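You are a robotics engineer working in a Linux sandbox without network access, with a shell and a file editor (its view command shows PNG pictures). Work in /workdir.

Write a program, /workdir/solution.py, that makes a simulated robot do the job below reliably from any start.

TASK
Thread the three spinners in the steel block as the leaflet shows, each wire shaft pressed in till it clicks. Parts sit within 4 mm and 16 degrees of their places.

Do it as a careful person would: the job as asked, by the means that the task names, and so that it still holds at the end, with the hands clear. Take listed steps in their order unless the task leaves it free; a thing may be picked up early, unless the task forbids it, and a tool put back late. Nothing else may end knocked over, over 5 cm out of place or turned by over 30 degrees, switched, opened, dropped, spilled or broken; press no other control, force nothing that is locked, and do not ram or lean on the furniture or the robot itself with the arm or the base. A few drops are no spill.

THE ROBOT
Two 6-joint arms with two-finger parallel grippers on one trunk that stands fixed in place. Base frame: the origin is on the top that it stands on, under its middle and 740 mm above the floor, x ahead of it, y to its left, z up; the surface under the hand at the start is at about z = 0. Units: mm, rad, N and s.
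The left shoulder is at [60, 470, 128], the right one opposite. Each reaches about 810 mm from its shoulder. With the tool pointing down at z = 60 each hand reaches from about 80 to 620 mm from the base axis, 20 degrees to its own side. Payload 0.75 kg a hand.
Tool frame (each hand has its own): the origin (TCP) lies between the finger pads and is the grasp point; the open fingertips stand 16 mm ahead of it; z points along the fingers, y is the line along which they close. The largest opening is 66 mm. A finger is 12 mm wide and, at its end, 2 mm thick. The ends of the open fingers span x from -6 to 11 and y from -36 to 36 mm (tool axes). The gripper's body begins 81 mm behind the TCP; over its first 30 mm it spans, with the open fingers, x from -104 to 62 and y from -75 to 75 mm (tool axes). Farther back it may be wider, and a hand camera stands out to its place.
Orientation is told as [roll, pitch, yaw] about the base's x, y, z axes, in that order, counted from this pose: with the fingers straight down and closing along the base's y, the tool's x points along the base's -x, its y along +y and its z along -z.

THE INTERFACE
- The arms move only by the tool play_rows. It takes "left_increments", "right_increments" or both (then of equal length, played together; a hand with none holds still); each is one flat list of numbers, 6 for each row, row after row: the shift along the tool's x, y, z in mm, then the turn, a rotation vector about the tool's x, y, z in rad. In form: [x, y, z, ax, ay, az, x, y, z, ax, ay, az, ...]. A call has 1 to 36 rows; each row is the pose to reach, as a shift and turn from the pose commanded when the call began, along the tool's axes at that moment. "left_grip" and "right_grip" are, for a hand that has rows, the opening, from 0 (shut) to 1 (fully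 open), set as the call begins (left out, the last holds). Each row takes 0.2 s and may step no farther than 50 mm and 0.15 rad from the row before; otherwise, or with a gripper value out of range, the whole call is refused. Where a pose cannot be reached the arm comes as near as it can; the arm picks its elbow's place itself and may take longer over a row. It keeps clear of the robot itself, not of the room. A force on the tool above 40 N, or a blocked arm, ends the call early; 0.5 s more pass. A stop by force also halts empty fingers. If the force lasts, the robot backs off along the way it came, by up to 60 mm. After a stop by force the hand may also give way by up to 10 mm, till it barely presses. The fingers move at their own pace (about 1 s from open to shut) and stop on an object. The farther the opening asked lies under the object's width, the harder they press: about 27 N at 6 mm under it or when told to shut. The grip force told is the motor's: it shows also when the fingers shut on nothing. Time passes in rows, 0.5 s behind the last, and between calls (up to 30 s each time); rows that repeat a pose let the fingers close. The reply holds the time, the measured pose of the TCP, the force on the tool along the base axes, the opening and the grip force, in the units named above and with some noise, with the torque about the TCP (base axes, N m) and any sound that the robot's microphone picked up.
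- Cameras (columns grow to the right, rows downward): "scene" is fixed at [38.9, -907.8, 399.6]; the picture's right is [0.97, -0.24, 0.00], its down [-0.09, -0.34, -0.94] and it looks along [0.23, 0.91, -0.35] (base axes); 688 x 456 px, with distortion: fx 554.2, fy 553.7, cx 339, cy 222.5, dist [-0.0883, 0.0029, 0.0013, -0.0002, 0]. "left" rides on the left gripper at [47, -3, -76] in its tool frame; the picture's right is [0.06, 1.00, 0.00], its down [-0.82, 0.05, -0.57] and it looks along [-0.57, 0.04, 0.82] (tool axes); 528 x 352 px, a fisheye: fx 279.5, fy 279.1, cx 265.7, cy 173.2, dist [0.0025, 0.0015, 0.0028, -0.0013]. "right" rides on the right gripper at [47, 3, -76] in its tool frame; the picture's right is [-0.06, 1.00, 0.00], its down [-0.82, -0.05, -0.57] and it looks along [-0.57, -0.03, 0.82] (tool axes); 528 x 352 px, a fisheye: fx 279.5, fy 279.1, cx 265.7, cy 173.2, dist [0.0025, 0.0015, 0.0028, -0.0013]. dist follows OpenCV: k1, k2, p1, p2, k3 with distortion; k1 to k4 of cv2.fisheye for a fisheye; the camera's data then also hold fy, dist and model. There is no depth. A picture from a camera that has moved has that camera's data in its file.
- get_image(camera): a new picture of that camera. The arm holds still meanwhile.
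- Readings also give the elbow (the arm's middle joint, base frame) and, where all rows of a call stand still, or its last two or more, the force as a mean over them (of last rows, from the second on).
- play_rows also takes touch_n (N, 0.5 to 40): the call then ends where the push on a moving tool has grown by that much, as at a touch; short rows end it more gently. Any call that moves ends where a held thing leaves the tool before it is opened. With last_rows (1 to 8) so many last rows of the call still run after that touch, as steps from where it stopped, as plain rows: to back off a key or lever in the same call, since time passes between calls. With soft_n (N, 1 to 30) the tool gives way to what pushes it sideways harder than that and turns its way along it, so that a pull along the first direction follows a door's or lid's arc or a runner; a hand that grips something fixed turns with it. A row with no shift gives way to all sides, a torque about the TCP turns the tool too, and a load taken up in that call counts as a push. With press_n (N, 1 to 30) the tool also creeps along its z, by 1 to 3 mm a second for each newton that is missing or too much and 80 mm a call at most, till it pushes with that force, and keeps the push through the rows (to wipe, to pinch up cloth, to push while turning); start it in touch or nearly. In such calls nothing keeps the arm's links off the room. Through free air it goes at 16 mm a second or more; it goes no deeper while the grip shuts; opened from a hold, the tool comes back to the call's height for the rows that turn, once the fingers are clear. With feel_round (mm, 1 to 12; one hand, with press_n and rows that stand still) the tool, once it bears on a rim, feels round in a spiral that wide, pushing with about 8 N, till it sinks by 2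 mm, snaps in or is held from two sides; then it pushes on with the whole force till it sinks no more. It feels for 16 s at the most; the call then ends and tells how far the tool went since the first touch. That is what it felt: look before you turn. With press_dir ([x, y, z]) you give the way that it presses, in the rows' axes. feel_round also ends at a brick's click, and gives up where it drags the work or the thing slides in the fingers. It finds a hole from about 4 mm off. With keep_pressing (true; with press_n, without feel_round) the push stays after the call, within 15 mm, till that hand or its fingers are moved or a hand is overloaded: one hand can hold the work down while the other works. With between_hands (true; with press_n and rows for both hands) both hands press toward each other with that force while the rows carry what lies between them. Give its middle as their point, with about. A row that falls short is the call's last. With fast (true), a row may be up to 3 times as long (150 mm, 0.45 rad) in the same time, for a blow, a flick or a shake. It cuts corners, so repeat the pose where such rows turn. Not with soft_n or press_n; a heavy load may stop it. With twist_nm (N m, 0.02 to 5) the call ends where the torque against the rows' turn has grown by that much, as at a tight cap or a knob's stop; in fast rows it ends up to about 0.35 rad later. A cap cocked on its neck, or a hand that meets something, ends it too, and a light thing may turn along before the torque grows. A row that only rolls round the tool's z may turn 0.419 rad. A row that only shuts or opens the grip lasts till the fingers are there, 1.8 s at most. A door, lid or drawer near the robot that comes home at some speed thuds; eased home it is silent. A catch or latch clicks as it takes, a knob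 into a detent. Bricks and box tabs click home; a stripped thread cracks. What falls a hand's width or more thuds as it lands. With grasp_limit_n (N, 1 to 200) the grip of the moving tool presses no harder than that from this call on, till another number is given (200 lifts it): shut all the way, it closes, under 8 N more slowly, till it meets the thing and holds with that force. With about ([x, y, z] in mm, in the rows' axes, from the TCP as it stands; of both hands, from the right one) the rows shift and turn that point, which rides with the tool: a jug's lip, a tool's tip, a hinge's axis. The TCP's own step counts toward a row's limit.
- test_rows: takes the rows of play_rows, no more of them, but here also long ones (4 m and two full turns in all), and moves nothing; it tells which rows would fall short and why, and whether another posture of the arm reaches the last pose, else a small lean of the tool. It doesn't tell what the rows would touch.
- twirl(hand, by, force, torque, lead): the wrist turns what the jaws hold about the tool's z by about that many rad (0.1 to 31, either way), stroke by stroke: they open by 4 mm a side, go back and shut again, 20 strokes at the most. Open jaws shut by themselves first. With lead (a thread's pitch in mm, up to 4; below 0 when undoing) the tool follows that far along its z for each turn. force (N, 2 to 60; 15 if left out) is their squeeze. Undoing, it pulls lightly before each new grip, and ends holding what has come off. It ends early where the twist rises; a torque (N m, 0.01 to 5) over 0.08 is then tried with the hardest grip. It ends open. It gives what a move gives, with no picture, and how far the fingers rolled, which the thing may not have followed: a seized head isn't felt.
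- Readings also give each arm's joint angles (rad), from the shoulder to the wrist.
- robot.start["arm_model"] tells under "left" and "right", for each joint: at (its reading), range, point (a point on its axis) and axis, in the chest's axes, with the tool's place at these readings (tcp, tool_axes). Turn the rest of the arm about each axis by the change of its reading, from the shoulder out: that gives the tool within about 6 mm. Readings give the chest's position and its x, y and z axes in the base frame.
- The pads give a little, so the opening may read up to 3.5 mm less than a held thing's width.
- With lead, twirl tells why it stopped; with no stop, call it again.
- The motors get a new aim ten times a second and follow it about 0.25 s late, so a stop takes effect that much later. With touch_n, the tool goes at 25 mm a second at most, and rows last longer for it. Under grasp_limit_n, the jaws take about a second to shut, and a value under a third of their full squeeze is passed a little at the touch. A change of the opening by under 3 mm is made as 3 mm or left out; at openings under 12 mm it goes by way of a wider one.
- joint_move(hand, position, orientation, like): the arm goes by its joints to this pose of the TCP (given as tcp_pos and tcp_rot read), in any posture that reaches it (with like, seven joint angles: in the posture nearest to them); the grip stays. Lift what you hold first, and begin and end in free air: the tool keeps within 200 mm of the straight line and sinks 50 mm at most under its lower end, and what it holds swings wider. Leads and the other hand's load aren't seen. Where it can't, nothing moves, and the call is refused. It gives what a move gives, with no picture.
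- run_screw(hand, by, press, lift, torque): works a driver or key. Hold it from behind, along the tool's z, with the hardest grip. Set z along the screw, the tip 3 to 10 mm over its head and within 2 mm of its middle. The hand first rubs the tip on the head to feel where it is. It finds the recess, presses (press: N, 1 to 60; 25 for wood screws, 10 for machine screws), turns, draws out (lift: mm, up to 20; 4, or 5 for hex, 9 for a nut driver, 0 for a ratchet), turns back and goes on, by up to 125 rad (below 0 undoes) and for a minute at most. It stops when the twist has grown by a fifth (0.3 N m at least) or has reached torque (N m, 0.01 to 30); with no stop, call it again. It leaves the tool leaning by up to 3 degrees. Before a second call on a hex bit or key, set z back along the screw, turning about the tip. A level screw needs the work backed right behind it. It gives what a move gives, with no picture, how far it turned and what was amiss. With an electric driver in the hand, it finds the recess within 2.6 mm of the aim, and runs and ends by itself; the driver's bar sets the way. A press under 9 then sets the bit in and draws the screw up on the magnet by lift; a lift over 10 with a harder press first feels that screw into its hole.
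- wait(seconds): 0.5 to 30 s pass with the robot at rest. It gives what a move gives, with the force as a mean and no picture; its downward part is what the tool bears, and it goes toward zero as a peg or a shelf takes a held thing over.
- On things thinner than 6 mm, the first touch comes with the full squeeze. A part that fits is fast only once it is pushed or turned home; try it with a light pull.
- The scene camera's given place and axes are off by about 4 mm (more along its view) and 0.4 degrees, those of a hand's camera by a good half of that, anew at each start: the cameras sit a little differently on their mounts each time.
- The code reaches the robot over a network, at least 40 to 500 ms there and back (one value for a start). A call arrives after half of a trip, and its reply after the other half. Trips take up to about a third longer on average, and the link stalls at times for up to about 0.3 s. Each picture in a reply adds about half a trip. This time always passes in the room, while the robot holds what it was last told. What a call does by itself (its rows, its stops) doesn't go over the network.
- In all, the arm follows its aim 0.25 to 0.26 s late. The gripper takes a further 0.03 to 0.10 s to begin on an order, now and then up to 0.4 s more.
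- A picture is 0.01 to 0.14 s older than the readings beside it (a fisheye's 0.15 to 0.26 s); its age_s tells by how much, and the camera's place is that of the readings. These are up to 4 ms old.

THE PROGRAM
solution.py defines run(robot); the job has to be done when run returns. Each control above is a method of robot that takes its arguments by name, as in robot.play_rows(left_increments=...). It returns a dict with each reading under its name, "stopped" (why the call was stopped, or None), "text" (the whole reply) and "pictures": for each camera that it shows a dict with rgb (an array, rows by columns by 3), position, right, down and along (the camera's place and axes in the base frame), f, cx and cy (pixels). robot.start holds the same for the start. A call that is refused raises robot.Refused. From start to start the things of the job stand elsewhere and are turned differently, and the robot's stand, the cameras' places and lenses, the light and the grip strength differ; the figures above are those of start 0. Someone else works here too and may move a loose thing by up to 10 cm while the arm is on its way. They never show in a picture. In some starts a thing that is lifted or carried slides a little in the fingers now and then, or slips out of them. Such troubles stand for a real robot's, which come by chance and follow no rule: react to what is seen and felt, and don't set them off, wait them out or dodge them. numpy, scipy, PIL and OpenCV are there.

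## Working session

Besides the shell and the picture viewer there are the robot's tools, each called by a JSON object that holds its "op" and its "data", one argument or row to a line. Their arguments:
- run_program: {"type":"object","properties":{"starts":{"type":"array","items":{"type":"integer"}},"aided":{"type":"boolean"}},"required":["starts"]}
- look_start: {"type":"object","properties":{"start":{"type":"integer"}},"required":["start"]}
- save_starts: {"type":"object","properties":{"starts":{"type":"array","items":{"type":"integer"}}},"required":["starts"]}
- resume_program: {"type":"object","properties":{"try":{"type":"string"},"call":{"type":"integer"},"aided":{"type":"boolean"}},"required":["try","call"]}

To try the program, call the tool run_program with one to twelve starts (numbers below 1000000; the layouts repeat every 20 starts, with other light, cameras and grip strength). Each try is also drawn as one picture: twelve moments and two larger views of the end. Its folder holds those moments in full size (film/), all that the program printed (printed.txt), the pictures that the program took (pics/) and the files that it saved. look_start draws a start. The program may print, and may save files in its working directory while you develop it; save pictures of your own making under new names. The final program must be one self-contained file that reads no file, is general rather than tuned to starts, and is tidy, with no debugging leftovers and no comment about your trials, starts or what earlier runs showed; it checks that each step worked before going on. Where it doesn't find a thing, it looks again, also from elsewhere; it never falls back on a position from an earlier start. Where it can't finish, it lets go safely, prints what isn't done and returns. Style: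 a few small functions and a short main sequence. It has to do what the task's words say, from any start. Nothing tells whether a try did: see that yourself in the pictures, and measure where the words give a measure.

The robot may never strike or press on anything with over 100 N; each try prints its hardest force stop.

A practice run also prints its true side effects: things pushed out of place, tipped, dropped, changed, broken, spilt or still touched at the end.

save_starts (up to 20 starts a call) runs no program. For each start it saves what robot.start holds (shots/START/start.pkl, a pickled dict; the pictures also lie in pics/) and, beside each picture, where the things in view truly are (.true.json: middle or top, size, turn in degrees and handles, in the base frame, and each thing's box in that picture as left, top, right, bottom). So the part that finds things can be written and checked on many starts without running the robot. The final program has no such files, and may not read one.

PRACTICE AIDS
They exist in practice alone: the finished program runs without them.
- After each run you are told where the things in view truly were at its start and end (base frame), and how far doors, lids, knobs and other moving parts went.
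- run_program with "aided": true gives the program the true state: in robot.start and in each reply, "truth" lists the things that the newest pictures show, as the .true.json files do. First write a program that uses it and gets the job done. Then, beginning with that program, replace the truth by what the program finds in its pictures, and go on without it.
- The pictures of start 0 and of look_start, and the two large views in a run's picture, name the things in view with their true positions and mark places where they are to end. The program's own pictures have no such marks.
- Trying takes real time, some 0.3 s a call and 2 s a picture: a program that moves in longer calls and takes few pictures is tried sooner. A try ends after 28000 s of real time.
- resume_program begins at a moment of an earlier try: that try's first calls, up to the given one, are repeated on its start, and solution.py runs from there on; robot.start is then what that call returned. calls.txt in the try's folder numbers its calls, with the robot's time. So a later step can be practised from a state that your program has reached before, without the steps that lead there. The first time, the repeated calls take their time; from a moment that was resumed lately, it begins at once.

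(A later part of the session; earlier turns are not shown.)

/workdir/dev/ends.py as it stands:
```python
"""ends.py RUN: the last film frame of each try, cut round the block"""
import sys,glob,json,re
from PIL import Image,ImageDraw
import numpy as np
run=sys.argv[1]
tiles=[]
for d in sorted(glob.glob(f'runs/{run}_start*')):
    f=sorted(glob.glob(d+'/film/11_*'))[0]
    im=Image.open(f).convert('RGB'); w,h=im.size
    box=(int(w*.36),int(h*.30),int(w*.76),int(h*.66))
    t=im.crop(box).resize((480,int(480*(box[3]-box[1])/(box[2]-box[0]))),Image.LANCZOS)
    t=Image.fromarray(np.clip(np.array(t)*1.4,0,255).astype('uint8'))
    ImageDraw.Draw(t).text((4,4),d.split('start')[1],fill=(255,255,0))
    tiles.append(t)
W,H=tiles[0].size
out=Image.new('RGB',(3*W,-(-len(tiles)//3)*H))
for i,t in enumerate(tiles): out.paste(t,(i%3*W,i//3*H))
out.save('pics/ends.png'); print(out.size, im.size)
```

{"op": "run_program", "data": {
  "starts": [328,329,330,331,332,333,334,335,336,337,338,339],
  "aided": false
}}

```text
start 328: the program ran to its end; ended at 3002 s after 1476 calls; force stops 0; side effects: none; picture: runs/062_start328/film.png
truly, at the start (base frame, mm): steel threading block middle [317.0, 50.0, 11.0], turned 13.0 degrees; spinner skirt middle [205.0, 333.0, 36.0], turned 21.0 degrees; brass bullet weight middle [225.0, 208.0, 25.0], turned 143.0 degrees; spinner bead middle [186.0, -357.0, 26.0], turned -67.0 degrees; spinner bead middle [150.0, -273.0, 26.0], turned -67.0 degrees; spinner blade middle [175.0, -112.0, 5.0], turned -133.0 degrees; spinner bead middle [207.0, -274.0, 26.0], turned -67.0 degrees; spinner skirt middle [276.0, 160.0, 36.0], turned -80.0 degrees; brass bullet weight middle [347.0, 198.0, 25.0], turned 102.0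 degrees; spinner bead middle [225.0, -316.0, 26.0], turned -67.0 degrees; spinner blade middle [403.0, -327.0, 8.0], turned -34.0 degrees; spinner bead middle [133.0, -230.0, 26.0], turned -67.0 degrees; spinner skirt middle [288.0, 332.0, 36.0], turned -12.0 degrees; brass bullet weight middle [376.0, 131.0, 7.0], turned 6.0 degrees; spinner bead middle [190.0, -231.0, 26.0], turned -67.0 degrees; spinner blade middle [241.0, -131.0, 9.0], turned -136.0 degrees
truly, at the end (base frame, mm): steel threading block middle [317.0, 50.0, 11.0], turned 13.0 degrees; spinner skirt middle [224.0, 29.0, 53.0], turned 120.0 degrees; brass bullet weight middle [409.0, 70.0, 90.0], turned 49.0 degrees; spinner bead middle [186.0, -357.0, 26.0], turned -67.0 degrees; spinner bead middle [150.0, -272.0, 26.0], turned -67.0 degrees; spinner blade middle [175.0, -112.0, 5.0], turned -133.0 degrees; spinner bead middle [207.0, -274.0, 26.0], turned -67.0 degrees; spinner skirt middle [316.0, 50.0, 53.0], turned 175.0 degrees; brass bullet weight middle [317.0, 50.0, 90.0], turned 132.0 degrees; spinner bead middle [317.0, 50.0, 109.0], turned 11.0 degrees; spinner blade middle [385.0, -16.0, 8.0], turned -137.0 degrees; spinner bead middle [133.0, -230.0, 26.0], turned -67.0 degrees; spinner skirt middle [409.0, 71.0, 53.0], turned -19.0 degrees; brass bullet weight middle [223.0, 29.0, 90.0], turned 57.0 degrees; spinner bead middle [409.0, 70.0, 109.0], turned -20.0 degrees; spinner blade middle [420.0, 69.0, 104.0], turned -99.0 degrees
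Trouble: the green skirt is not where it was
Trouble: the gold blade is not on the green wire
Trouble: the gold blade is not on the green wire
Trouble: the gold blade is not on the green wire
Trouble: the gold blade is not on the green wire
Trouble: the gold blade is not on the green wire
Trouble: the gold blade is not on the green wire
Trouble: the gold blade is not on the green wire
Not finished: given up after 7 attempts.
Missing at the purple label: purple bead, silver blade, red bead
Missing at the green label: red bead
Missing at the orange label: white bead

start 329: the program ran to its end; ended at 2600 s after 1118 calls; force stops 0; side effects: none; picture: runs/062_start329/film.png
truly, at the start (base frame, mm): steel threading block middle [331.0, -10.0, 11.0], turned 166.0 degrees; spinner skirt middle [266.0, 299.0, 36.0], turned -100.0 degrees; brass bullet weight middle [303.0, 200.0, 25.0], turned 59.0 degrees; spinner bead middle [232.0, -376.0, 26.0], turned -96.0 degrees; spinner bead middle [241.0, -284.0, 26.0], turned -96.0 degrees; spinner blade middle [340.0, -329.0, 17.0], turned 2.0 degrees; spinner bead middle [290.0, -312.0, 26.0], turned -96.0 degrees; spinner skirt middle [350.0, 166.0, 41.0], turned -83.0 degrees; brass bullet weight middle [342.0, 354.0, 7.0], turned 177.0 degrees; spinner bead middle [286.0, -358.0, 26.0], turned -96.0 degrees; spinner blade middle [430.0, -370.0, 9.0], turned 58.0 degrees; spinner bead middle [246.0, -238.0, 26.0], turned -96.0 degrees; spinner skirt middle [378.0, 410.0, 12.0], turned -26.0 degrees; brass bullet weight middle [354.0, 287.0, 25.0], turned 12.0 degrees; spinner bead middle [295.0, -267.0, 26.0], turned -96.0 degrees; spinner blade middle [281.0, -387.0, 17.0], turned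 143.0 degrees
truly, at the end (base frame, mm): steel threading block middle [331.0, -10.0, 11.0], turned 166.0 degrees; spinner skirt middle [423.0, -33.0, 53.0], turned -77.0 degrees; brass bullet weight middle [330.0, -10.0, 90.0], turned 21.0 degrees; spinner bead middle [239.0, 13.0, 133.0], turned 118.0 degrees; spinner bead middle [423.0, -34.0, 121.0], turned -178.0 degrees; spinner blade middle [414.0, -28.0, 116.0], turned 58.0 degrees; spinner bead middle [423.0, -33.0, 145.0], turned -163.0 degrees; spinner skirt middle [331.0, -10.0, 53.0], turned 105.0 degrees; brass bullet weight middle [239.0, 13.0, 90.0], turned 17.0 degrees; spinner bead middle [331.0, -10.0, 109.0], turned -152.0 degrees; spinner blade middle [322.0, -4.0, 104.0], turned 55.0 degrees; spinner bead middle [331.0, -10.0, 133.0], turned -113.0 degrees; spinner skirt middle [239.0, 13.0, 53.0], turned -79.0 degrees; brass bullet weight middle [423.0, -34.0, 90.0], turned 100.0 degrees; spinner bead middle [239.0, 13.0, 109.0], turned -152.0 degrees; spinner blade middle [230.0, 19.0, 104.0], turned 58.0 degrees
The three spinners are threaded.

start 330: the program ran to its end; ended at 2970 s after 1440 calls; force stops 0; side effects: none; picture: runs/062_start330/film.png
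truly, at the start (base frame, mm): steel threading block middle [393.0, 45.0, 11.0], turned 74.0 degrees; spinner skirt middle [311.0, 467.0, 12.0], turned -165.0 degrees; brass bullet weight middle [344.0, 353.0, 25.0], turned -73.0 degrees; spinner bead middle [271.0, -297.0, 26.0], turned -87.0 degrees; spinner bead middle [266.0, -205.0, 26.0], turned -87.0 degrees; spinner blade middle [482.0, -229.0, 8.0], turned -11.0 degrees; spinner bead middle [319.0, -226.0, 26.0], turned -87.0 degrees; spinner skirt middle [297.0, 279.0, 36.0], turned -83.0 degrees; brass bullet weight middle [473.0, 213.0, 25.0], turned -85.0 degrees; spinner bead middle [321.0, -272.0, 26.0], turned -87.0 degrees; spinner blade middle [418.0, -324.0, 9.0], turned -68.0 degrees; spinner bead middle [264.0, -159.0, 26.0], turned -87.0 degrees; spinner skirt middle [389.0, 263.0, 36.0], turned -144.0 degrees; brass bullet weight middle [389.0, 356.0, 25.0], turned -40.0 degrees; spinner bead middle [317.0, -180.0, 26.0], turned -87.0 degrees; spinner blade middle [462.0, -186.0, 9.0], turned 119.0 degrees
truly, at the end (base frame, mm): steel threading block middle [393.0, 45.0, 11.0], turned 74.0 degrees; spinner skirt middle [367.0, -47.0, 53.0], turned 26.0 degrees; brass bullet weight middle [366.0, -46.0, 90.0], turned -123.0 degrees; spinner bead middle [367.0, -46.0, 109.0], turned 156.0 degrees; spinner bead middle [366.0, -46.0, 121.0], turned -85.0 degrees; spinner blade middle [373.0, -38.0, 116.0], turned -37.0 degrees; spinner bead middle [366.0, -46.0, 145.0], turned -129.0 degrees; spinner skirt middle [393.0, 45.0, 53.0], turned -23.0 degrees; brass bullet weight middle [420.0, 136.0, 90.0], turned -41.0 degrees; spinner bead middle [393.0, 45.0, 109.0], turned -12.0 degrees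; spinner blade middle [426.0, 145.0, 104.0], turned -32.0 degrees; spinner bead middle [393.0, 45.0, 133.0], turned 47.0 degrees; spinner skirt middle [420.0, 136.0, 53.0], turned -81.0 degrees; brass bullet weight middle [394.0, 45.0, 90.0], turned -113.0 degrees; spinner bead middle [421.0, 136.0, 109.0], turned -18.0 degrees; spinner blade middle [400.0, 53.0, 104.0], turned -39.0 degrees
Trouble: the brass weight is not where it was
Trouble: stopped in row 4 (right hand): the held thing left the tool; the commanded pose is now the measured one
The three spinners are threaded.

start 331: the program ran to its end; ended at 2152 s after 1075 calls; force stops 0; side effects: none; picture: runs/062_start331/film.png
truly, at the start (base frame, mm): steel threading block middle [259.0, -56.0, 11.0], turned -155.0 degrees; spinner skirt middle [135.0, 120.0, 12.0], turned 119.0 degrees; brass bullet weight middle [283.0, 147.0, 13.0], turned 64.0 degrees; spinner bead middle [254.0, -336.0, 26.0], turned -91.0 degrees; spinner bead middle [255.0, -244.0, 26.0], turned -91.0 degrees; spinner blade middle [360.0, -348.0, 17.0], turned 11.0 degrees; spinner bead middle [307.0, -267.0, 26.0], turned -91.0 degrees; spinner skirt middle [346.0, 202.0, 36.0], turned 14.0 degrees; brass bullet weight middle [243.0, 211.0, 25.0], turned -18.0 degrees; spinner bead middle [306.0, -313.0, 26.0], turned -91.0 degrees; spinner blade middle [246.0, -403.0, 5.0], turned -4.0 degrees; spinner bead middle [256.0, -198.0, 26.0], turned -91.0 degrees; spinner skirt middle [406.0, 435.0, 12.0], turned -178.0 degrees; brass bullet weight middle [249.0, 285.0, 25.0], turned -57.0 degrees; spinner bead middle [308.0, -221.0, 26.0], turned -91.0 degrees; spinner blade middle [348.0, -212.0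, 17.0], turned 170.0 degrees
truly, at the end (base frame, mm): steel threading block middle [259.0, -56.0, 11.0], turned -155.0 degrees; spinner skirt middle [345.0, -16.0, 53.0], turned 169.0 degrees; brass bullet weight middle [260.0, -57.0, 90.0], turned -83.0 degrees; spinner bead middle [173.0, -97.0, 133.0], turned 122.0 degrees; spinner bead middle [345.0, -17.0, 121.0], turned -10.0 degrees; spinner blade middle [334.0, -17.0, 116.0], turned 93.0 degrees; spinner bead middle [345.0, -16.0, 145.0], turned -130.0 degrees; spinner skirt middle [259.0, -56.0, 53.0], turned 117.0 degrees; brass bullet weight middle [345.0, -17.0, 90.0], turned -14.0 degrees; spinner bead middle [260.0, -57.0, 109.0], turned -144.0 degrees; spinner blade middle [162.0, -98.0, 104.0], turned 95.0 degrees; spinner bead middle [259.0, -57.0, 133.0], turned 102.0 degrees; spinner skirt middle [173.0, -97.0, 53.0], turned 12.0 degrees; brass bullet weight middle [173.0, -96.0, 90.0], turned -150.0 degrees; spinner bead middle [173.0, -97.0, 109.0], turned 152.0 degrees; spinner blade middle [248.0, -56.0, 104.0], turned 90.0 degrees
Trouble: the green skirt is not where it was
The three spinners are threaded.

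start 332: the program ran to its end; ended at 2141 s after 1030 calls; force stops 0; side effects: none; picture: runs/062_start332/film.png
truly, at the start (base frame, mm): steel threading block middle [281.0, 22.0, 11.0], turned 123.0 degrees; spinner skirt middle [222.0, 285.0, 36.0], turned -79.0 degrees; brass bullet weight middle [178.0, 394.0, 25.0], turned 123.0 degrees; spinner bead middle [220.0, -295.0, 26.0], turned -91.0 degrees; spinner bead middle [221.0, -203.0, 26.0], turned -91.0 degrees; spinner blade middle [410.0, -198.0, 6.0], turned -171.0 degrees; spinner bead middle [273.0, -227.0, 26.0], turned -91.0 degrees; spinner skirt middle [282.0, 263.0, 36.0], turned 156.0 degrees; brass bullet weight middle [334.0, 205.0, 25.0], turned 151.0 degrees; spinner bead middle [272.0, -273.0, 26.0], turned -91.0 degrees; spinner blade middle [339.0, -369.0, 5.0], turned 4.0 degrees; spinner bead middle [222.0, -157.0, 26.0], turned -91.0 degrees; spinner skirt middle [225.0, 375.0, 36.0], turned -24.0 degrees; brass bullet weight middle [386.0, 356.0, 7.0], turned -91.0 degrees; spinner bead middle [274.0, -181.0, 26.0], turned -91.0 degrees; spinner blade middle [261.0, -329.0, 9.0], turned -55.0 degrees
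truly, at the end (base frame, mm): steel threading block middle [281.0, 22.0, 11.0], turned 123.0 degrees; spinner skirt middle [332.0, -58.0, 53.0], turned 140.0 degrees; brass bullet weight middle [230.0, 102.0, 90.0], turned -134.0 degrees; spinner bead middle [230.0, 102.0, 133.0], turned 47.0 degrees; spinner bead middle [333.0, -58.0, 121.0], turned 21.0 degrees; spinner blade middle [331.0, -47.0, 116.0], turned 7.0 degrees; spinner bead middle [332.0, -57.0, 145.0], turned 8.0 degrees; spinner skirt middle [281.0, 22.0, 53.0], turned 151.0 degrees; brass bullet weight middle [281.0, 23.0, 90.0], turned 125.0 degrees; spinner bead middle [281.0, 23.0, 109.0], turned 122.0 degrees; spinner blade middle [280.0, 33.0, 104.0], turned 9.0 degrees; spinner bead middle [281.0, 22.0, 133.0], turned 103.0 degrees; spinner skirt middle [230.0, 103.0, 53.0], turned 89.0 degrees; brass bullet weight middle [333.0, -58.0, 90.0], turned -170.0 degrees; spinner bead middle [230.0, 102.0, 109.0], turned -39.0 degrees; spinner blade middle [228.0, 113.0, 104.0], turned 13.0 degrees
The three spinners are threaded.

start 333: the program ran to its end; ended at 2387 s after 1048 calls; force stops 0; side effects: none; picture: runs/062_start333/film.png
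truly, at the start (base frame, mm): steel threading block middle [340.0, 44.0, 11.0], turned -23.0 degrees; spinner skirt middle [358.0, 306.0, 41.0], turned -81.0 degrees; brass bullet weight middle [268.0, 319.0, 25.0], turned 30.0 degrees; spinner bead middle [219.0, -272.0, 26.0], turned -78.0 degrees; spinner bead middle [199.0, -182.0, 26.0], turned -78.0 degrees; spinner blade middle [299.0, -235.0, 17.0], turned -134.0 degrees; spinner bead middle [255.0, -193.0, 26.0], turned -78.0 degrees; spinner skirt middle [385.0, 98.0, 12.0], turned 56.0 degrees; brass bullet weight middle [311.0, 271.0, 25.0], turned -5.0 degrees; spinner bead middle [264.0, -238.0, 26.0], turned -78.0 degrees; spinner blade middle [419.0, -164.0, 5.0], turned 109.0 degrees; spinner bead middle [189.0, -137.0, 26.0], turned -78.0 degrees; spinner skirt middle [322.0, 398.0, 36.0], turned -79.0 degrees; brass bullet weight middle [393.0, 349.0, 25.0], turned 165.0 degrees; spinner bead middle [245.0, -148.0, 26.0], turned -78.0 degrees; spinner blade middle [307.0, -82.0, 15.0], turned -48.0 degrees
truly, at the end (base frame, mm): steel threading block middle [340.0, 44.0, 11.0], turned -23.0 degrees; spinner skirt middle [253.0, 81.0, 53.0], turned -138.0 degrees; brass bullet weight middle [340.0, 44.0, 90.0], turned 66.0 degrees; spinner bead middle [428.0, 7.0, 133.0], turned -54.0 degrees; spinner bead middle [253.0, 81.0, 121.0], turned -48.0 degrees; spinner blade middle [261.0, 74.0, 116.0], turned -131.0 degrees; spinner bead middle [253.0, 81.0, 145.0], turned -17.0 degrees; spinner skirt middle [340.0, 44.0, 53.0], turned 121.0 degrees; brass bullet weight middle [428.0, 7.0, 90.0], turned -144.0 degrees; spinner bead middle [340.0, 44.0, 109.0], turned -122.0 degrees; spinner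 blade middle [436.0, -1.0, 104.0], turned -134.0 degrees; spinner bead middle [340.0, 44.0, 133.0], turned 110.0 degrees; spinner skirt middle [428.0, 7.0, 53.0], turned 143.0 degrees; brass bullet weight middle [253.0, 81.0, 90.0], turned -104.0 degrees; spinner bead middle [428.0, 7.0, 109.0], turned -22.0 degrees; spinner blade middle [348.0, 37.0, 104.0], turned -132.0 degrees
The three spinners are threaded.

start 334: the program ran to its end; ended at 2365 s after 1131 calls; force stops 0; side effects: none; picture: runs/062_start334/film.png
truly, at the start (base frame, mm): steel threading block middle [304.0, -25.0, 11.0], turned 165.0 degrees; spinner skirt middle [418.0, 287.0, 36.0], turned 25.0 degrees; brass bullet weight middle [331.0, 377.0, 7.0], turned 18.0 degrees; spinner bead middle [202.0, -287.0, 26.0], turned -116.0 degrees; spinner bead middle [243.0, -204.0, 26.0], turned -116.0 degrees; spinner blade middle [466.0, -210.0, 5.0], turned 116.0 degrees; spinner bead middle [280.0, -248.0, 26.0], turned -116.0 degrees; spinner skirt middle [322.0, 240.0, 36.0], turned 104.0 degrees; brass bullet weight middle [334.0, 162.0, 25.0], turned 63.0 degrees; spinner bead middle [259.0, -289.0, 26.0], turned -116.0 degrees; spinner blade middle [358.0, -329.0, 17.0], turned -174.0 degrees; spinner bead middle [264.0, -163.0, 26.0], turned -116.0 degrees; spinner skirt middle [421.0, 418.0, 12.0], turned -40.0 degrees; brass bullet weight middle [436.0, 186.0, 25.0], turned -107.0 degrees; spinner bead middle [300.0, -207.0, 26.0], turned -116.0 degrees; spinner blade middle [358.0, -171.0, 9.0], turned 108.0 degrees
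truly, at the end (base frame, mm): steel threading block middle [304.0, -25.0, 11.0], turned 165.0 degrees; spinner skirt middle [396.0, -49.0, 53.0], turned 41.0 degrees; brass bullet weight middle [213.0, 1.0, 90.0], turned 83.0 degrees; spinner bead middle [395.0, -49.0, 109.0], turned 47.0 degrees; spinner bead middle [396.0, -49.0, 121.0], turned 144.0 degrees; spinner blade middle [387.0, -43.0, 116.0], turned 55.0 degrees; spinner bead middle [395.0, -49.0, 145.0], turned -19.0 degrees; spinner skirt middle [304.0, -25.0, 53.0], turned -73.0 degrees; brass bullet weight middle [395.0, -49.0, 90.0], turned -133.0 degrees; spinner bead middle [304.0, -24.0, 109.0], turned 108.0 degrees; spinner blade middle [203.0, 7.0, 104.0], turned 54.0 degrees; spinner bead middle [304.0, -24.0, 133.0], turned -150.0 degrees; spinner skirt middle [212.0, 0.0, 53.0], turned -12.0 degrees; brass bullet weight middle [303.0, -24.0, 90.0], turned -13.0 degrees; spinner bead middle [213.0, 0.0, 109.0], turned -146.0 degrees; spinner blade middle [296.0, -17.0, 104.0], turned 48.0 degrees
Trouble: the brass weight is not where it was
The three spinners are threaded.

start 335: the program ran to its end; ended at 2452 s after 1186 calls; force stops 0; side effects: none; picture: runs/062_start335/film.png
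truly, at the start (base frame, mm): steel threading block middle [346.0, 19.0, 11.0], turned 146.0 degrees; spinner skirt middle [358.0, 257.0, 41.0], turned -88.0 degrees; brass bullet weight middle [333.0, 312.0, 25.0], turned 48.0 degrees; spinner bead middle [252.0, -357.0, 26.0], turned -91.0 degrees; spinner bead middle [253.0, -265.0, 26.0], turned -91.0 degrees; spinner blade middle [450.0, -173.0, 5.0], turned 65.0 degrees; spinner bead middle [305.0, -289.0, 26.0], turned -91.0 degrees; spinner skirt middle [381.0, 203.0, 36.0], turned -59.0 degrees; brass bullet weight middle [351.0, 149.0, 13.0], turned 148.0 degrees; spinner bead middle [304.0, -335.0, 26.0], turned -91.0 degrees; spinner blade middle [415.0, -227.0, 17.0], turned 154.0 degrees; spinner bead middle [254.0, -219.0, 26.0], turned -91.0 degrees; spinner skirt middle [304.0, 186.0, 38.0], turned -38.0 degrees; brass bullet weight middle [429.0, 354.0, 25.0], turned 166.0 degrees; spinner bead middle [306.0, -243.0, 26.0], turned -91.0 degrees; spinner blade middle [235.0, -166.0, 9.0], turned 170.0 degrees
truly, at the end (base frame, mm): steel threading block middle [346.0, 19.0, 11.0], turned 146.0 degrees; spinner skirt middle [425.0, -33.0, 53.0], turned 176.0 degrees; brass bullet weight middle [426.0, -33.0, 90.0], turned -89.0 degrees; spinner bead middle [267.0, 72.0, 133.0], turned -169.0 degrees; spinner bead middle [426.0, -34.0, 121.0], turned 10.0 degrees; spinner blade middle [419.0, -24.0, 116.0], turned 32.0 degrees; spinner bead middle [346.0, 19.0, 133.0], turned -24.0 degrees; spinner skirt middle [346.0, 19.0, 53.0], turned -58.0 degrees; brass bullet weight middle [267.0, 73.0, 90.0], turned -73.0 degrees; spinner bead middle [346.0, 20.0, 109.0], turned 0.0 degrees; spinner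 blade middle [341.0, 29.0, 104.0], turned 33.0 degrees; spinner bead middle [425.0, -33.0, 145.0], turned 94.0 degrees; spinner skirt middle [267.0, 72.0, 53.0], turned -156.0 degrees; brass bullet weight middle [347.0, 20.0, 90.0], turned -30.0 degrees; spinner bead middle [268.0, 72.0, 109.0], turned -132.0 degrees; spinner blade middle [261.0, 81.0, 104.0], turned 37.0 degrees
Trouble: the fingers missed the gold blade
The three spinners are threaded.

start 336: the program ran to its end; ended at 2882 s after 1121 calls; force stops 0; side effects: none; picture: runs/062_start336/film.png
truly, at the start (base frame, mm): steel threading block middle [289.0, -59.0, 11.0], turned 178.0 degrees; spinner skirt middle [346.0, 231.0, 36.0], turned 0.0 degrees; brass bullet weight middle [295.0, 173.0, 30.0], turned -172.0 degrees; spinner bead middle [261.0, -343.0, 26.0], turned -83.0 degrees; spinner bead middle [249.0, -252.0, 26.0], turned -83.0 degrees; spinner blade middle [431.0, -269.0, 11.0], turned -93.0 degrees; spinner bead middle [304.0, -268.0, 26.0], turned -83.0 degrees; spinner skirt middle [372.0, 172.0, 41.0], turned -89.0 degrees; brass bullet weight middle [295.0, 280.0, 25.0], turned 19.0 degrees; spinner bead middle [310.0, -314.0, 26.0], turned -83.0 degrees; spinner blade middle [273.0, -393.0, 9.0], turned 2.0 degrees; spinner bead middle [243.0, -207.0, 26.0], turned -83.0 degrees; spinner skirt middle [318.0, 400.0, 12.0], turned -35.0 degrees; brass bullet weight middle [384.0, 353.0, 7.0], turned -178.0 degrees; spinner bead middle [298.0, -223.0, 26.0], turned -83.0 degrees; spinner blade middle [337.0, -358.0, 11.0], turned -172.0 degrees
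truly, at the end (base frame, mm): steel threading block middle [289.0, -59.0, 11.0], turned 178.0 degrees; spinner skirt middle [384.0, -62.0, 53.0], turned -90.0 degrees; brass bullet weight middle [384.0, -61.0, 90.0], turned 134.0 degrees; spinner bead middle [384.0, -61.0, 109.0], turned -83.0 degrees; spinner bead middle [384.0, -61.0, 121.0], turned 172.0 degrees; spinner blade middle [374.0, -57.0, 116.0], turned 65.0 degrees; spinner bead middle [383.0, -61.0, 145.0], turned 57.0 degrees; spinner skirt middle [289.0, -59.0, 53.0], turned 119.0 degrees; brass bullet weight middle [194.0, -56.0, 90.0], turned -38.0 degrees; spinner bead middle [290.0, -59.0, 109.0], turned 19.0 degrees; spinner blade middle [279.0, -54.0, 104.0], turned 68.0 degrees; spinner bead middle [289.0, -58.0, 133.0], turned 81.0 degrees; spinner skirt middle [194.0, -56.0, 53.0], turned -98.0 degrees; brass bullet weight middle [289.0, -59.0, 90.0], turned 39.0 degrees; spinner bead middle [194.0, -55.0, 109.0], turned 69.0 degrees; spinner blade middle [184.0, -52.0, 104.0], turned 70.0 degrees
The three spinners are threaded.

start 337: the program ran to its end; ended at 3148 s after 1250 calls; force stops 0; side effects: none; picture: runs/062_start337/film.png
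truly, at the start (base frame, mm): steel threading block middle [344.0, -17.0, 11.0], turned 14.0 degrees; spinner skirt middle [265.0, 412.0, 12.0], turned 12.0 degrees; brass bullet weight middle [264.0, 209.0, 25.0], turned -110.0 degrees; spinner bead middle [222.0, -325.0, 26.0], turned -85.0 degrees; spinner bead middle [213.0, -233.0, 26.0], turned -85.0 degrees; spinner blade middle [139.0, -165.0, 5.0], turned -33.0 degrees; spinner bead middle [267.0, -251.0, 26.0], turned -85.0 degrees; spinner skirt middle [354.0, 225.0, 36.0], turned -149.0 degrees; brass bullet weight middle [268.0, 146.0, 25.0], turned 27.0 degrees; spinner bead middle [271.0, -297.0, 26.0], turned -85.0 degrees; spinner blade middle [444.0, -301.0, 8.0], turned -42.0 degrees; spinner bead middle [209.0, -188.0, 26.0], turned -85.0 degrees; spinner skirt middle [352.0, 311.0, 36.0], turned -105.0 degrees; brass bullet weight middle [280.0, 292.0, 25.0], turned 127.0 degrees; spinner bead middle [263.0, -206.0, 26.0], turned -85.0 degrees; spinner blade middle [302.0, -167.0, 17.0], turned -43.0 degrees
truly, at the end (base frame, mm): steel threading block middle [344.0, -17.0, 11.0], turned 14.0 degrees; spinner skirt middle [252.0, -40.0, 53.0], turned 178.0 degrees; brass bullet weight middle [251.0, -40.0, 90.0], turned -143.0 degrees; spinner bead middle [436.0, 6.0, 133.0], turned 41.0 degrees; spinner bead middle [251.0, -40.0, 121.0], turned 96.0 degrees; spinner blade middle [262.0, -41.0, 116.0], turned -95.0 degrees; spinner bead middle [252.0, -40.0, 145.0], turned -80.0 degrees; spinner skirt middle [344.0, -17.0, 53.0], turned -65.0 degrees; brass bullet weight middle [436.0, 6.0, 90.0], turned -134.0 degrees; spinner bead middle [343.0, -17.0, 109.0], turned -156.0 degrees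; spinner blade middle [355.0, -18.0, 104.0], turned -96.0 degrees; spinner bead middle [344.0, -17.0, 133.0], turned -5.0 degrees; spinner skirt middle [436.0, 6.0, 53.0], turned -53.0 degrees; brass bullet weight middle [343.0, -17.0, 90.0], turned 27.0 degrees; spinner bead middle [435.0, 6.0, 109.0], turned -5.0 degrees; spinner blade middle [447.0, 5.0, 104.0], turned -96.0 degrees
Trouble: the orange skirt is not where it was
Trouble: stopped in row 6 (left hand): the held thing left the tool; the commanded pose is now the measured one
The three spinners are threaded.

start 338: the program ran to its end; ended at 2112 s after 1084 calls; force stops 0; side effects: none; picture: runs/062_start338/film.png
truly, at the start (base frame, mm): steel threading block middle [365.0, -14.0, 11.0], turned -115.0 degrees; spinner skirt middle [332.0, 307.0, 36.0], turned -66.0 degrees; brass bullet weight middle [219.0, 193.0, 25.0], turned -171.0 degrees; spinner bead middle [256.0, -342.0, 26.0], turned -96.0 degrees; spinner bead middle [266.0, -250.0, 26.0], turned -96.0 degrees; spinner blade middle [460.0, -438.0, 8.0], turned 120.0 degrees; spinner bead middle [315.0, -279.0, 26.0], turned -96.0 degrees; spinner skirt middle [248.0, 281.0, 36.0], turned -14.0 degrees; brass bullet weight middle [256.0, 165.0, 7.0], turned -11.0 degrees; spinner bead middle [311.0, -324.0, 26.0], turned -96.0 degrees; spinner blade middle [327.0, -375.0, 12.0], turned -166.0 degrees; spinner bead middle [271.0, -204.0, 26.0], turned -96.0 degrees; spinner skirt middle [341.0, 165.0, 36.0], turned -26.0 degrees; brass bullet weight middle [391.0, 157.0, 25.0], turned -158.0 degrees; spinner bead middle [320.0, -233.0, 26.0], turned -96.0 degrees; spinner blade middle [345.0, -184.0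, 12.0], turned 24.0 degrees
truly, at the end (base frame, mm): steel threading block middle [365.0, -14.0, 11.0], turned -115.0 degrees; spinner skirt middle [405.0, 72.0, 53.0], turned 153.0 degrees; brass bullet weight middle [324.0, -100.0, 90.0], turned 107.0 degrees; spinner bead middle [324.0, -100.0, 133.0], turned 129.0 degrees; spinner bead middle [405.0, 72.0, 121.0], turned -87.0 degrees; spinner blade middle [397.0, 64.0, 116.0], turned 134.0 degrees; spinner bead middle [365.0, -14.0, 133.0], turned -84.0 degrees; spinner skirt middle [365.0, -14.0, 53.0], turned -118.0 degrees; brass bullet weight middle [405.0, 71.0, 90.0], turned 68.0 degrees; spinner bead middle [365.0, -13.0, 109.0], turned -58.0 degrees; spinner blade middle [317.0, -108.0, 104.0], turned 138.0 degrees; spinner bead middle [405.0, 72.0, 145.0], turned -56.0 degrees; spinner skirt middle [325.0, -100.0, 53.0], turned 38.0 degrees; brass bullet weight middle [365.0, -14.0, 90.0], turned -123.0 degrees; spinner bead middle [324.0, -100.0, 109.0], turned -151.0 degrees; spinner blade middle [357.0, -22.0, 104.0], turned 134.0 degrees
The three spinners are threaded.

start 339: the program ran to its end; ended at 2181 s after 976 calls; force stops 0; side effects: none; picture: runs/062_start339/film.png
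truly, at the start (base frame, mm): steel threading block middle [258.0, 12.0, 11.0], turned -43.0 degrees; spinner skirt middle [287.0, 217.0, 36.0], turned -13.0 degrees; brass bullet weight middle [305.0, 356.0, 13.0], turned 137.0 degrees; spinner bead middle [216.0, -338.0, 26.0], turned -91.0 degrees; spinner bead middle [218.0, -246.0, 26.0], turned -91.0 degrees; spinner blade middle [300.0, -345.0, 17.0], turned -47.0 degrees; spinner bead middle [269.0, -270.0, 26.0], turned -91.0 degrees; spinner skirt middle [252.0, 331.0, 36.0], turned 167.0 degrees; brass bullet weight middle [229.0, 285.0, 25.0], turned -153.0 degrees; spinner bead middle [269.0, -316.0, 26.0], turned -91.0 degrees; spinner blade middle [234.0, -406.0, 5.0], turned -18.0 degrees; spinner bead middle [219.0, -200.0, 26.0], turned -91.0 degrees; spinner skirt middle [352.0, 302.0, 36.0], turned -14.0 degrees; brass bullet weight middle [306.0, 268.0, 25.0], turned 99.0 degrees; spinner bead middle [270.0, -224.0, 26.0], turned -91.0 degrees; spinner blade middle [338.0, -151.0, 9.0], turned 179.0 degrees
truly, at the end (base frame, mm): steel threading block middle [258.0, 12.0, 11.0], turned -43.0 degrees; spinner skirt middle [188.0, 76.0, 53.0], turned -27.0 degrees; brass bullet weight middle [188.0, 76.0, 90.0], turned 55.0 degrees; spinner bead middle [188.0, 76.0, 109.0], turned -167.0 degrees; spinner bead middle [188.0, 76.0, 121.0], turned -122.0 degrees; spinner blade middle [193.0, 66.0, 116.0], turned -155.0 degrees; spinner bead middle [258.0, 12.0, 133.0], turned -108.0 degrees; spinner skirt middle [258.0, 12.0, 53.0], turned 168.0 degrees; brass bullet weight middle [328.0, -53.0, 90.0], turned 54.0 degrees; spinner bead middle [258.0, 12.0, 109.0], turned -139.0 degrees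; spinner blade middle [333.0, -63.0, 104.0], turned -155.0 degrees; spinner bead middle [188.0, 76.0, 145.0], turned -150.0 degrees; spinner skirt middle [328.0, -52.0, 53.0], turned -17.0 degrees; brass bullet weight middle [258.0, 11.0, 90.0], turned 48.0 degrees; spinner bead middle [328.0, -52.0, 109.0], turned -66.0 degrees; spinner blade middle [263.0, 2.0, 104.0], turned -153.0 degrees
The three spinners are threaded.
```

```bash
cd /workdir; export OPENBLAS_NUM_THREADS=1; python3 dev/ends.py 062; ls runs/062_start328 runs/062_start328/film; ls runs/062_start328/pics | wc -l; cat runs/062_start328/printed.txt; cmp solution.py final_062.py && echo same
```

```text
(1440, 1080) (640, 400)
runs/062_start328:
calls.txt
film
film.png
pics
printed.txt
solution.py

runs/062_start328/film:
00_0s.png
01_56s.png
02_172s.png
03_276s.png
04_439s.png
05_670s.png
06_1030s.png
07_1269s.png
08_1566s.png
09_1929s.png
10_2638s.png
11_3002s.png
858
Trouble: the green skirt is not where it was
Trouble: the gold blade is not on the green wire
Trouble: the gold blade is not on the green wire
Trouble: the gold blade is not on the green wire
Trouble: the gold blade is not on the green wire
Trouble: the gold blade is not on the green wire
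Trouble: the gold blade is not on the green wire
Trouble: the gold blade is not on the green wire
Not finished: given up after 7 attempts.
Missing at the purple label: purple bead, silver blade, red bead
Missing at the green label: red bead
Missing at the orange label: white bead
same
```

View /workdir/runs/062_start328/film.png

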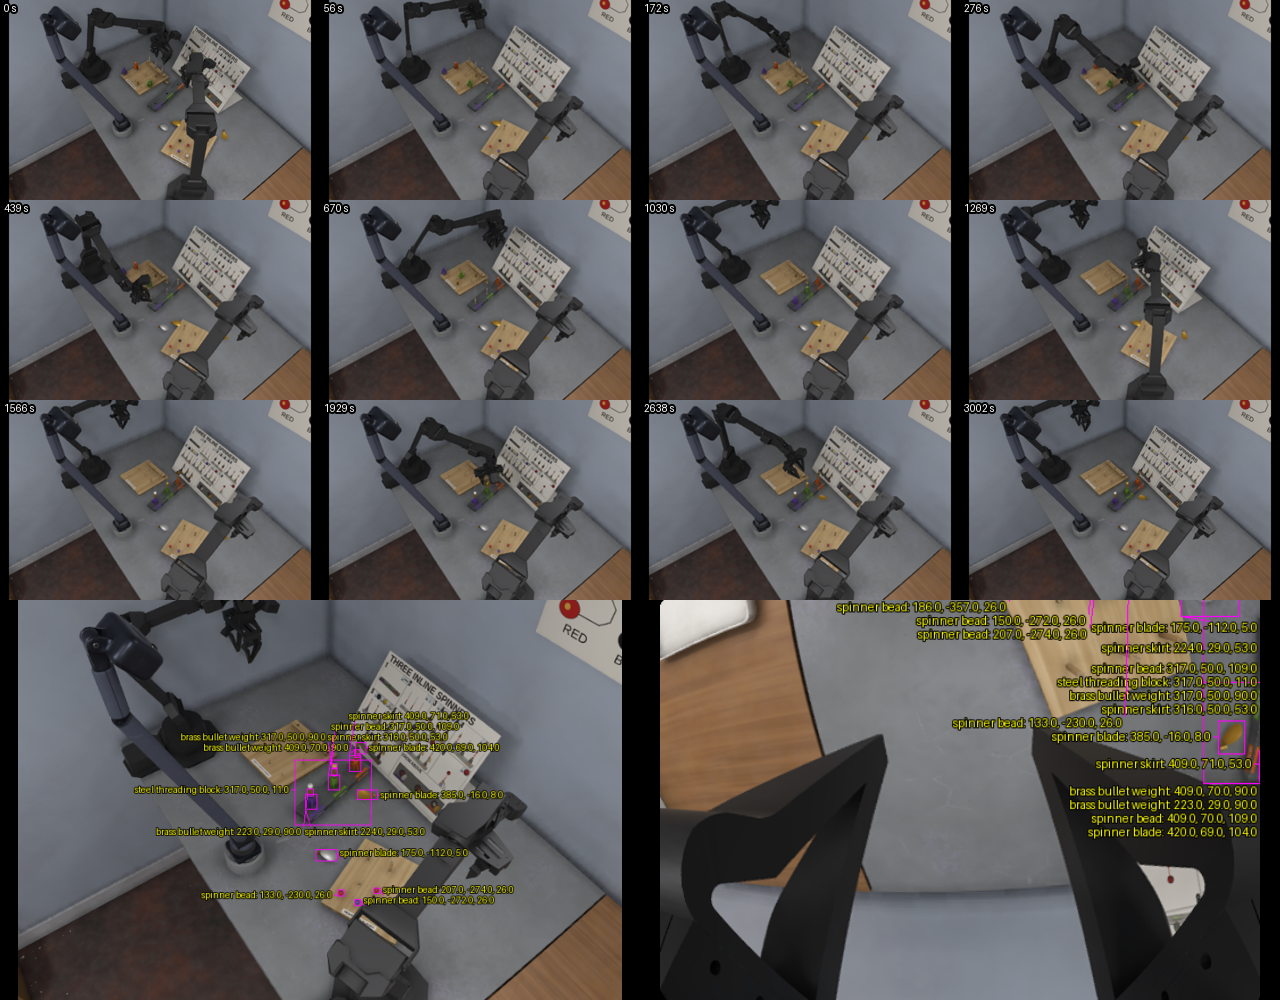

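View /workdir/pics/ends.png

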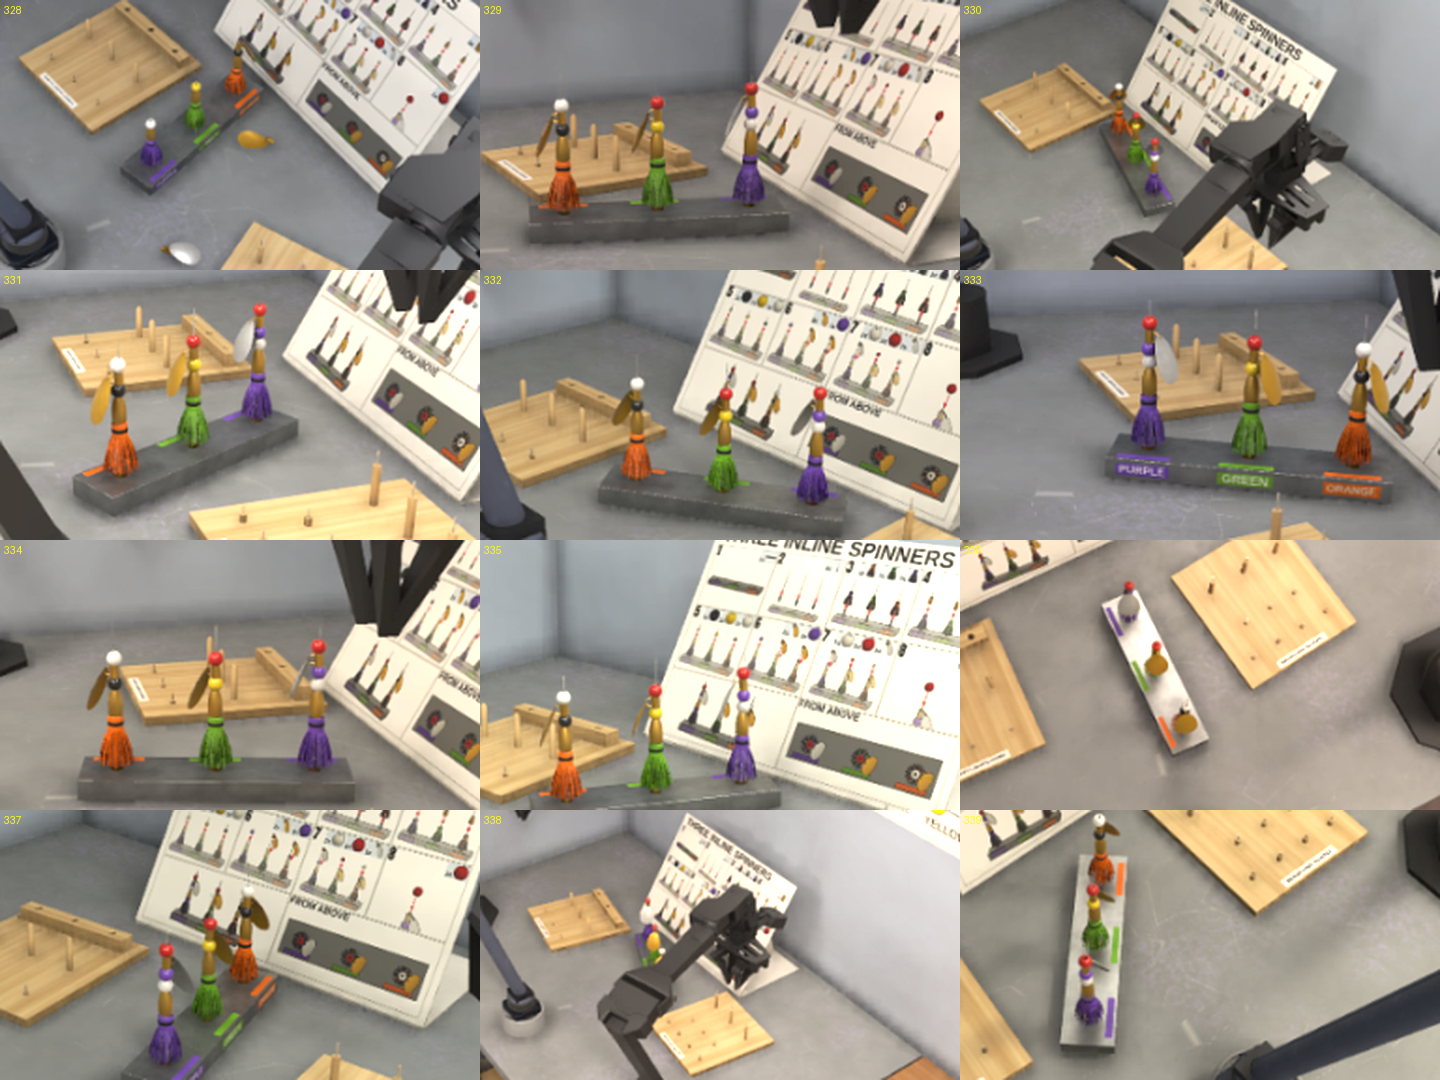

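```bash
cd /workdir && for s in 328 329 330 331 332 333 334 335 336 337 338 339; do echo $s snaps $(grep -c -i snap runs/062_start$s/calls.txt) thuds $(grep -c -i thud runs/062_start$s/calls.txt); done; head -3 runs/062_start328/calls.txt | cut -c1-250; grep -n -i -E "thud|grip" runs/062_start328/calls.txt | awk -F'[: ]+' '{print}' | cut -c1-170 | sed -n '60,130p'; ls -l --time-style=full-iso runs/062_start*/film.png | awk '{print $7,$9}'; ls runs/062_start328/pics | sed -n '400,410p'
```

```text
328 snaps 0 thuds 0
329 snaps 0 thuds 0
330 snaps 0 thuds 0
331 snaps 0 thuds 0
332 snaps 0 thuds 0
333 snaps 0 thuds 0
334 snaps 0 thuds 0
335 snaps 0 thuds 0
336 snaps 0 thuds 0
337 snaps 0 thuds 0
338 snaps 0 thuds 0
339 snaps 0 thuds 0
1 0.8 s joint_move
2 1.6 s joint_move
3 5.0 s play_rows
00:00:00.000000000 runs/062_start328/film.png
00:00:00.000000000 runs/062_start329/film.png
00:00:00.000000000 runs/062_start330/film.png
00:00:00.000000000 runs/062_start331/film.png
00:00:00.000000000 runs/062_start332/film.png
00:00:00.000000000 runs/062_start333/film.png
00:00:00.000000000 runs/062_start334/film.png
00:00:00.000000000 runs/062_start335/film.png
00:00:00.000000000 runs/062_start336/film.png
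00:00:00.000000000 runs/062_start337/film.png
00:00:00.000000000 runs/062_start338/film.png
00:00:00.000000000 runs/062_start339/film.png
1413_left.png
1415_left.json
1415_left.png
1417_left.json
1417_left.png
1420_right.json
1420_right.png
1422_right.json
1422_right.png
1424_right.json
1424_right.png
```

```bash
cd /workdir && cat src/64_bench.py; sed -n '/^def find_on_wire/,/^def /p' src/*.py; grep -n "sure_score" src/55_shapes.py
```

```text
# ---------------------------------------------------------------- what is known of the table

def upright(thing, height):
    """The same thing, level and at this height."""
    return Sighting(thing.shape, np.r_[thing.p[:2], height], about(2, thing.heading))


class Bench:
    """The two hands, the fixtures, the loose parts, what is on each wire, and sightings and grasps that failed."""

    def __init__(self, hands):
        self.hands, self.stacks, self.loose = hands, {colour: [] for colour in STATIONS}, []
        self.views, self.boards, self.block, self.leaflet = [], {}, None, None
        self.absent, self.missed, self.surveys = [], [], 0

    def other(self, hand):
        return self.hands[hand is self.hands[0]]

    def take_stock(self, views):
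        """Finds the fixtures and all the parts that aren't threaded yet in the pictures of a survey."""
        wood = from_above(views, BOARD_TOP, ['wood'])['wood']
        self.views, self.boards = views, {side: find_board(views, wood, side) for side in PEGS}
        before, self.block = self.block, find_block(views, self.block)
        for thing in self.threaded():
            moved = thing.in_frame(before.p, before.R).from_frame(np.r_[self.block.p[:2], before.p[2]], self.block.R)
            thing.p, thing.R = moved.p, moved.R
        wanted = [shape for colour in STATIONS for shape in self.missing(colour)]
        guesses = [Sighting(WIRE, p + 3 * UP, np.eye(3)) for p in self.boards[-1].at(RACK)]
        racked = [best_fit([guess], best_views(views, guess.at(50 * UP)), shift=3.0, swivel=0.03) for guess in guesses]
        wires = [wire for wire in sorted(racked, key=lambda w: -w.score)[:wanted.count(WIRE)] if wire.score > 0.04]
        self.loose = wires + find_parts(self, [s for s in wanted if s is not WIRE], wires + self.threaded())

    def likely(self, shape, point):
        """Nil in the leaflet, the block and the boards' labels; low far from a shape's board and where it was not."""
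        barred = [Slab(board.at((-101, 0, 0)), board.R, (9, 50, BOARD_TOP + 8)) for board in self.boards.values()]
        barred += [self.leaflet, self.walls()[1]]
        home = self.boards[1 if shape.kind in ('bead', 'blade') else -1]
        doubts = sum(thing.shape is shape and np.linalg.norm(thing.middle - point) < 18 for thing in self.absent)
        return all(slab.gap(point) > 0 for slab in barred) * 0.4 ** (doubts + (np.linalg.norm(point - home.p) > 280))

    def admits(self, seen):
        """Whether a sighting lies above the table and before the leaflet, whose print shows parts, too."""
        points = seen.at(seen.shape.points)
        lowest = points[:, 2].min() - self.block.p[2]
        return lowest > -6 and self.leaflet.gap(points).min() > (-8 if lowest < 4 else -2)

    def level(self):
        """Tilts and lifts the frame so that the things rest at the known heights of table, boards, pegs and rack."""
        feet = [self.block.p] + [board.at((-101, 0, 0)) for board in self.boards.values()]
        for thing in self.loose:
            points = thing.at(thing.shape.points)
            foot = points[points[:, 2].argmin()]
            rests = np.array([RACK_TOP] if thing.shape is WIRE else [0, BOARD_TOP, 20.0])
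            feet.append(foot - UP * rests[abs(foot[2] - self.block.p[2] - rests).argmin()])
        rows = np.c_[np.array(feet)[:, :2], np.ones(len(feet))]
        plane = least_squares(lambda c: rows @ c - np.array(feet)[:, 2], [0, 0, self.block.p[2]], loss='cauchy').x
        p, R = plane[2] * UP, turn([plane[1], -plane[0], 0])
        for arm in (hand.arm for hand in self.hands):
            arm.shoulder, arm.axes = (arm.shoulder - p) @ R, R.T @ arm.axes
        for view in self.views:
            view.locate()
        self.loose = [thing.in_frame(p, R) for thing in self.loose]
        self.block = upright(self.block.in_frame(p, R), 0)
        self.boards = {side: upright(board.in_frame(p, R), 0) for side, board in self.boards.items()}

    def threaded(self):
        return [thing for stack in self.stacks.values() for thing in stack]

    def wire_in(self, thing):
        """The wire in the block that runs through a thing, or None."""
        wires = [stack[0] for stack in self.stacks.values() if stack and stack[0] is not thing]
        return next((wire for wire in wires if np.linalg.norm((thing.p - wire.p)[:2]) < 5), None)

    def missing(self, colour):
        return [step[colour] for step in STEPS if colour in step][len(self.stacks[colour]):]

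    def hole(self, colour):
        return self.block.at((STATIONS[colour], 0, BLOCK_TOP))

    def room(self, hand, but=None):
        """What this hand has to keep clear of, leaving out one thing."""
        balls = [thing.balls for thing in self.loose + self.threaded() if thing is not but]
        balls += [rod(board.at((x, y, BOARD_TOP)), board.at((x, y, top - 3.5)), 3.5)
                  for side, board in self.boards.items() for x, y, top in PEGS[side]]
        return Room(hand, self.other(hand), balls, self.decks() + self.walls() + [self.leaflet])

    def decks(self):
        return [Slab(board.p, board.R, (110, 100, BOARD_TOP)) for board in self.boards.values()]

    def walls(self):
        """The rack and the block."""
        return [Slab(self.boards[-1].at((84, 0, 0)), self.boards[-1].R, (13, 86, RACK_TOP)),
                Slab(self.block.p, self.block.R, (130, 30, BLOCK_TOP))]

    def unhidden(self, views, point, but=None):
        """These pictures, with the other things that lie before a point counted as cover."""
        things = [thing for thing in self.loose + self.threaded() if thing is not but and thing.shape is not WIRE]
        reaches = [np.linalg.norm(point - view.p) + 10 for view in views]
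        return [view.without(thing for thing in things if np.linalg.norm(thing.middle - view.p) < reach)
                for view, reach in zip(views, reaches)]
def find_on_wire(shape, seat, heights, views):
    """The best pose of a shape on the upright line through this seat, with its foot near one of these heights."""
    swivel = (0.025, 0.025, 0.2) if shape.kind == 'blade' else (0.05, 0.05, 0.01)
    options = dict(shift=(1, 1, 4), swivel=swivel, pivot=6 * UP)
    guesses = [Sighting(shape, np.r_[seat[:2], z], R) for z in heights
               for R in about(2, np.radians(np.arange(0, 360, 20 if shape.kind == 'blade' else 360)))]
    rough = sorted((fit(guess, views, blurs=(7, 5, 3, 2), **options) for guess in guesses), key=lambda s: -s.match)
    return best_fit(rough[:10], views, blurs=(2, 1.5, 1, 1), **options)


def find_in_hole(seat, views):
95:        self.sure_score = 0.36 if pieces[0].material in PALE else 0.125 if kind == 'wire' else 0.25
```

```bash
cd /workdir && export OPENBLAS_NUM_THREADS=1 && python3 - <<'E'
import glob,re,json,os
import numpy as np
from PIL import Image, ImageDraw
d='runs/062_start328/'
t={int(l.split()[0]):float(l.split()[1]) for l in open(d+'calls.txt')}
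fs=sorted((int(os.path.basename(f).split('_')[0]),f) for f in glob.glob(d+'pics/*.png'))
print(len(fs), [(n,t.get(n)) for n,f in fs if 1500<t.get(n,0)<2000])
sel=[(n,f) for n,f in fs if 1640<t.get(n,0)<1900][:36]
W,H=300,200
im=Image.new('RGB',(6*W,6*H))
for i,(n,f) in enumerate(sel):
    a=Image.open(f).convert('RGB').resize((W,H)); ImageDraw.Draw(a).text((2,2),f'{n} {t[n]:.0f}s {f[-9:-4]}',fill='yellow'); im.paste(a,(i%6*W,i//6*H))
im.save('pics/f328.png')
E
```

```text
429 [(768, 1504.4), (770, 1507.5), (774, 1518.6), (776, 1521.7), (786, 1538.5), (788, 1541.8), (790, 1545.8), (792, 1549.1), (794, 1555.2), (796, 1557.8), (812, 1596.7), (814, 1609.4), (820, 1625.0), (822, 1627.3), (832, 1653.5), (834, 1657.5), (836, 1661.0), (838, 1664.6), (854, 1701.5), (856, 1707.0), (861, 1716.7), (863, 1719.9), (874, 1737.8), (876, 1741.0), (880, 1746.8), (882, 1750.3), (890, 1763.7), (903, 1790.5), (905, 1794.7), (913, 1808.6), (915, 1810.8), (917, 1813.9), (919, 1817.0), (929, 1834.5), (942, 1860.0), (954, 1881.1), (957, 1885.7), (959, 1890.3), (961, 1895.1), (968, 1916.8), (976, 1930.6), (987, 1954.9), (991, 1976.0), (993, 1981.3), (995, 1985.1)]
```

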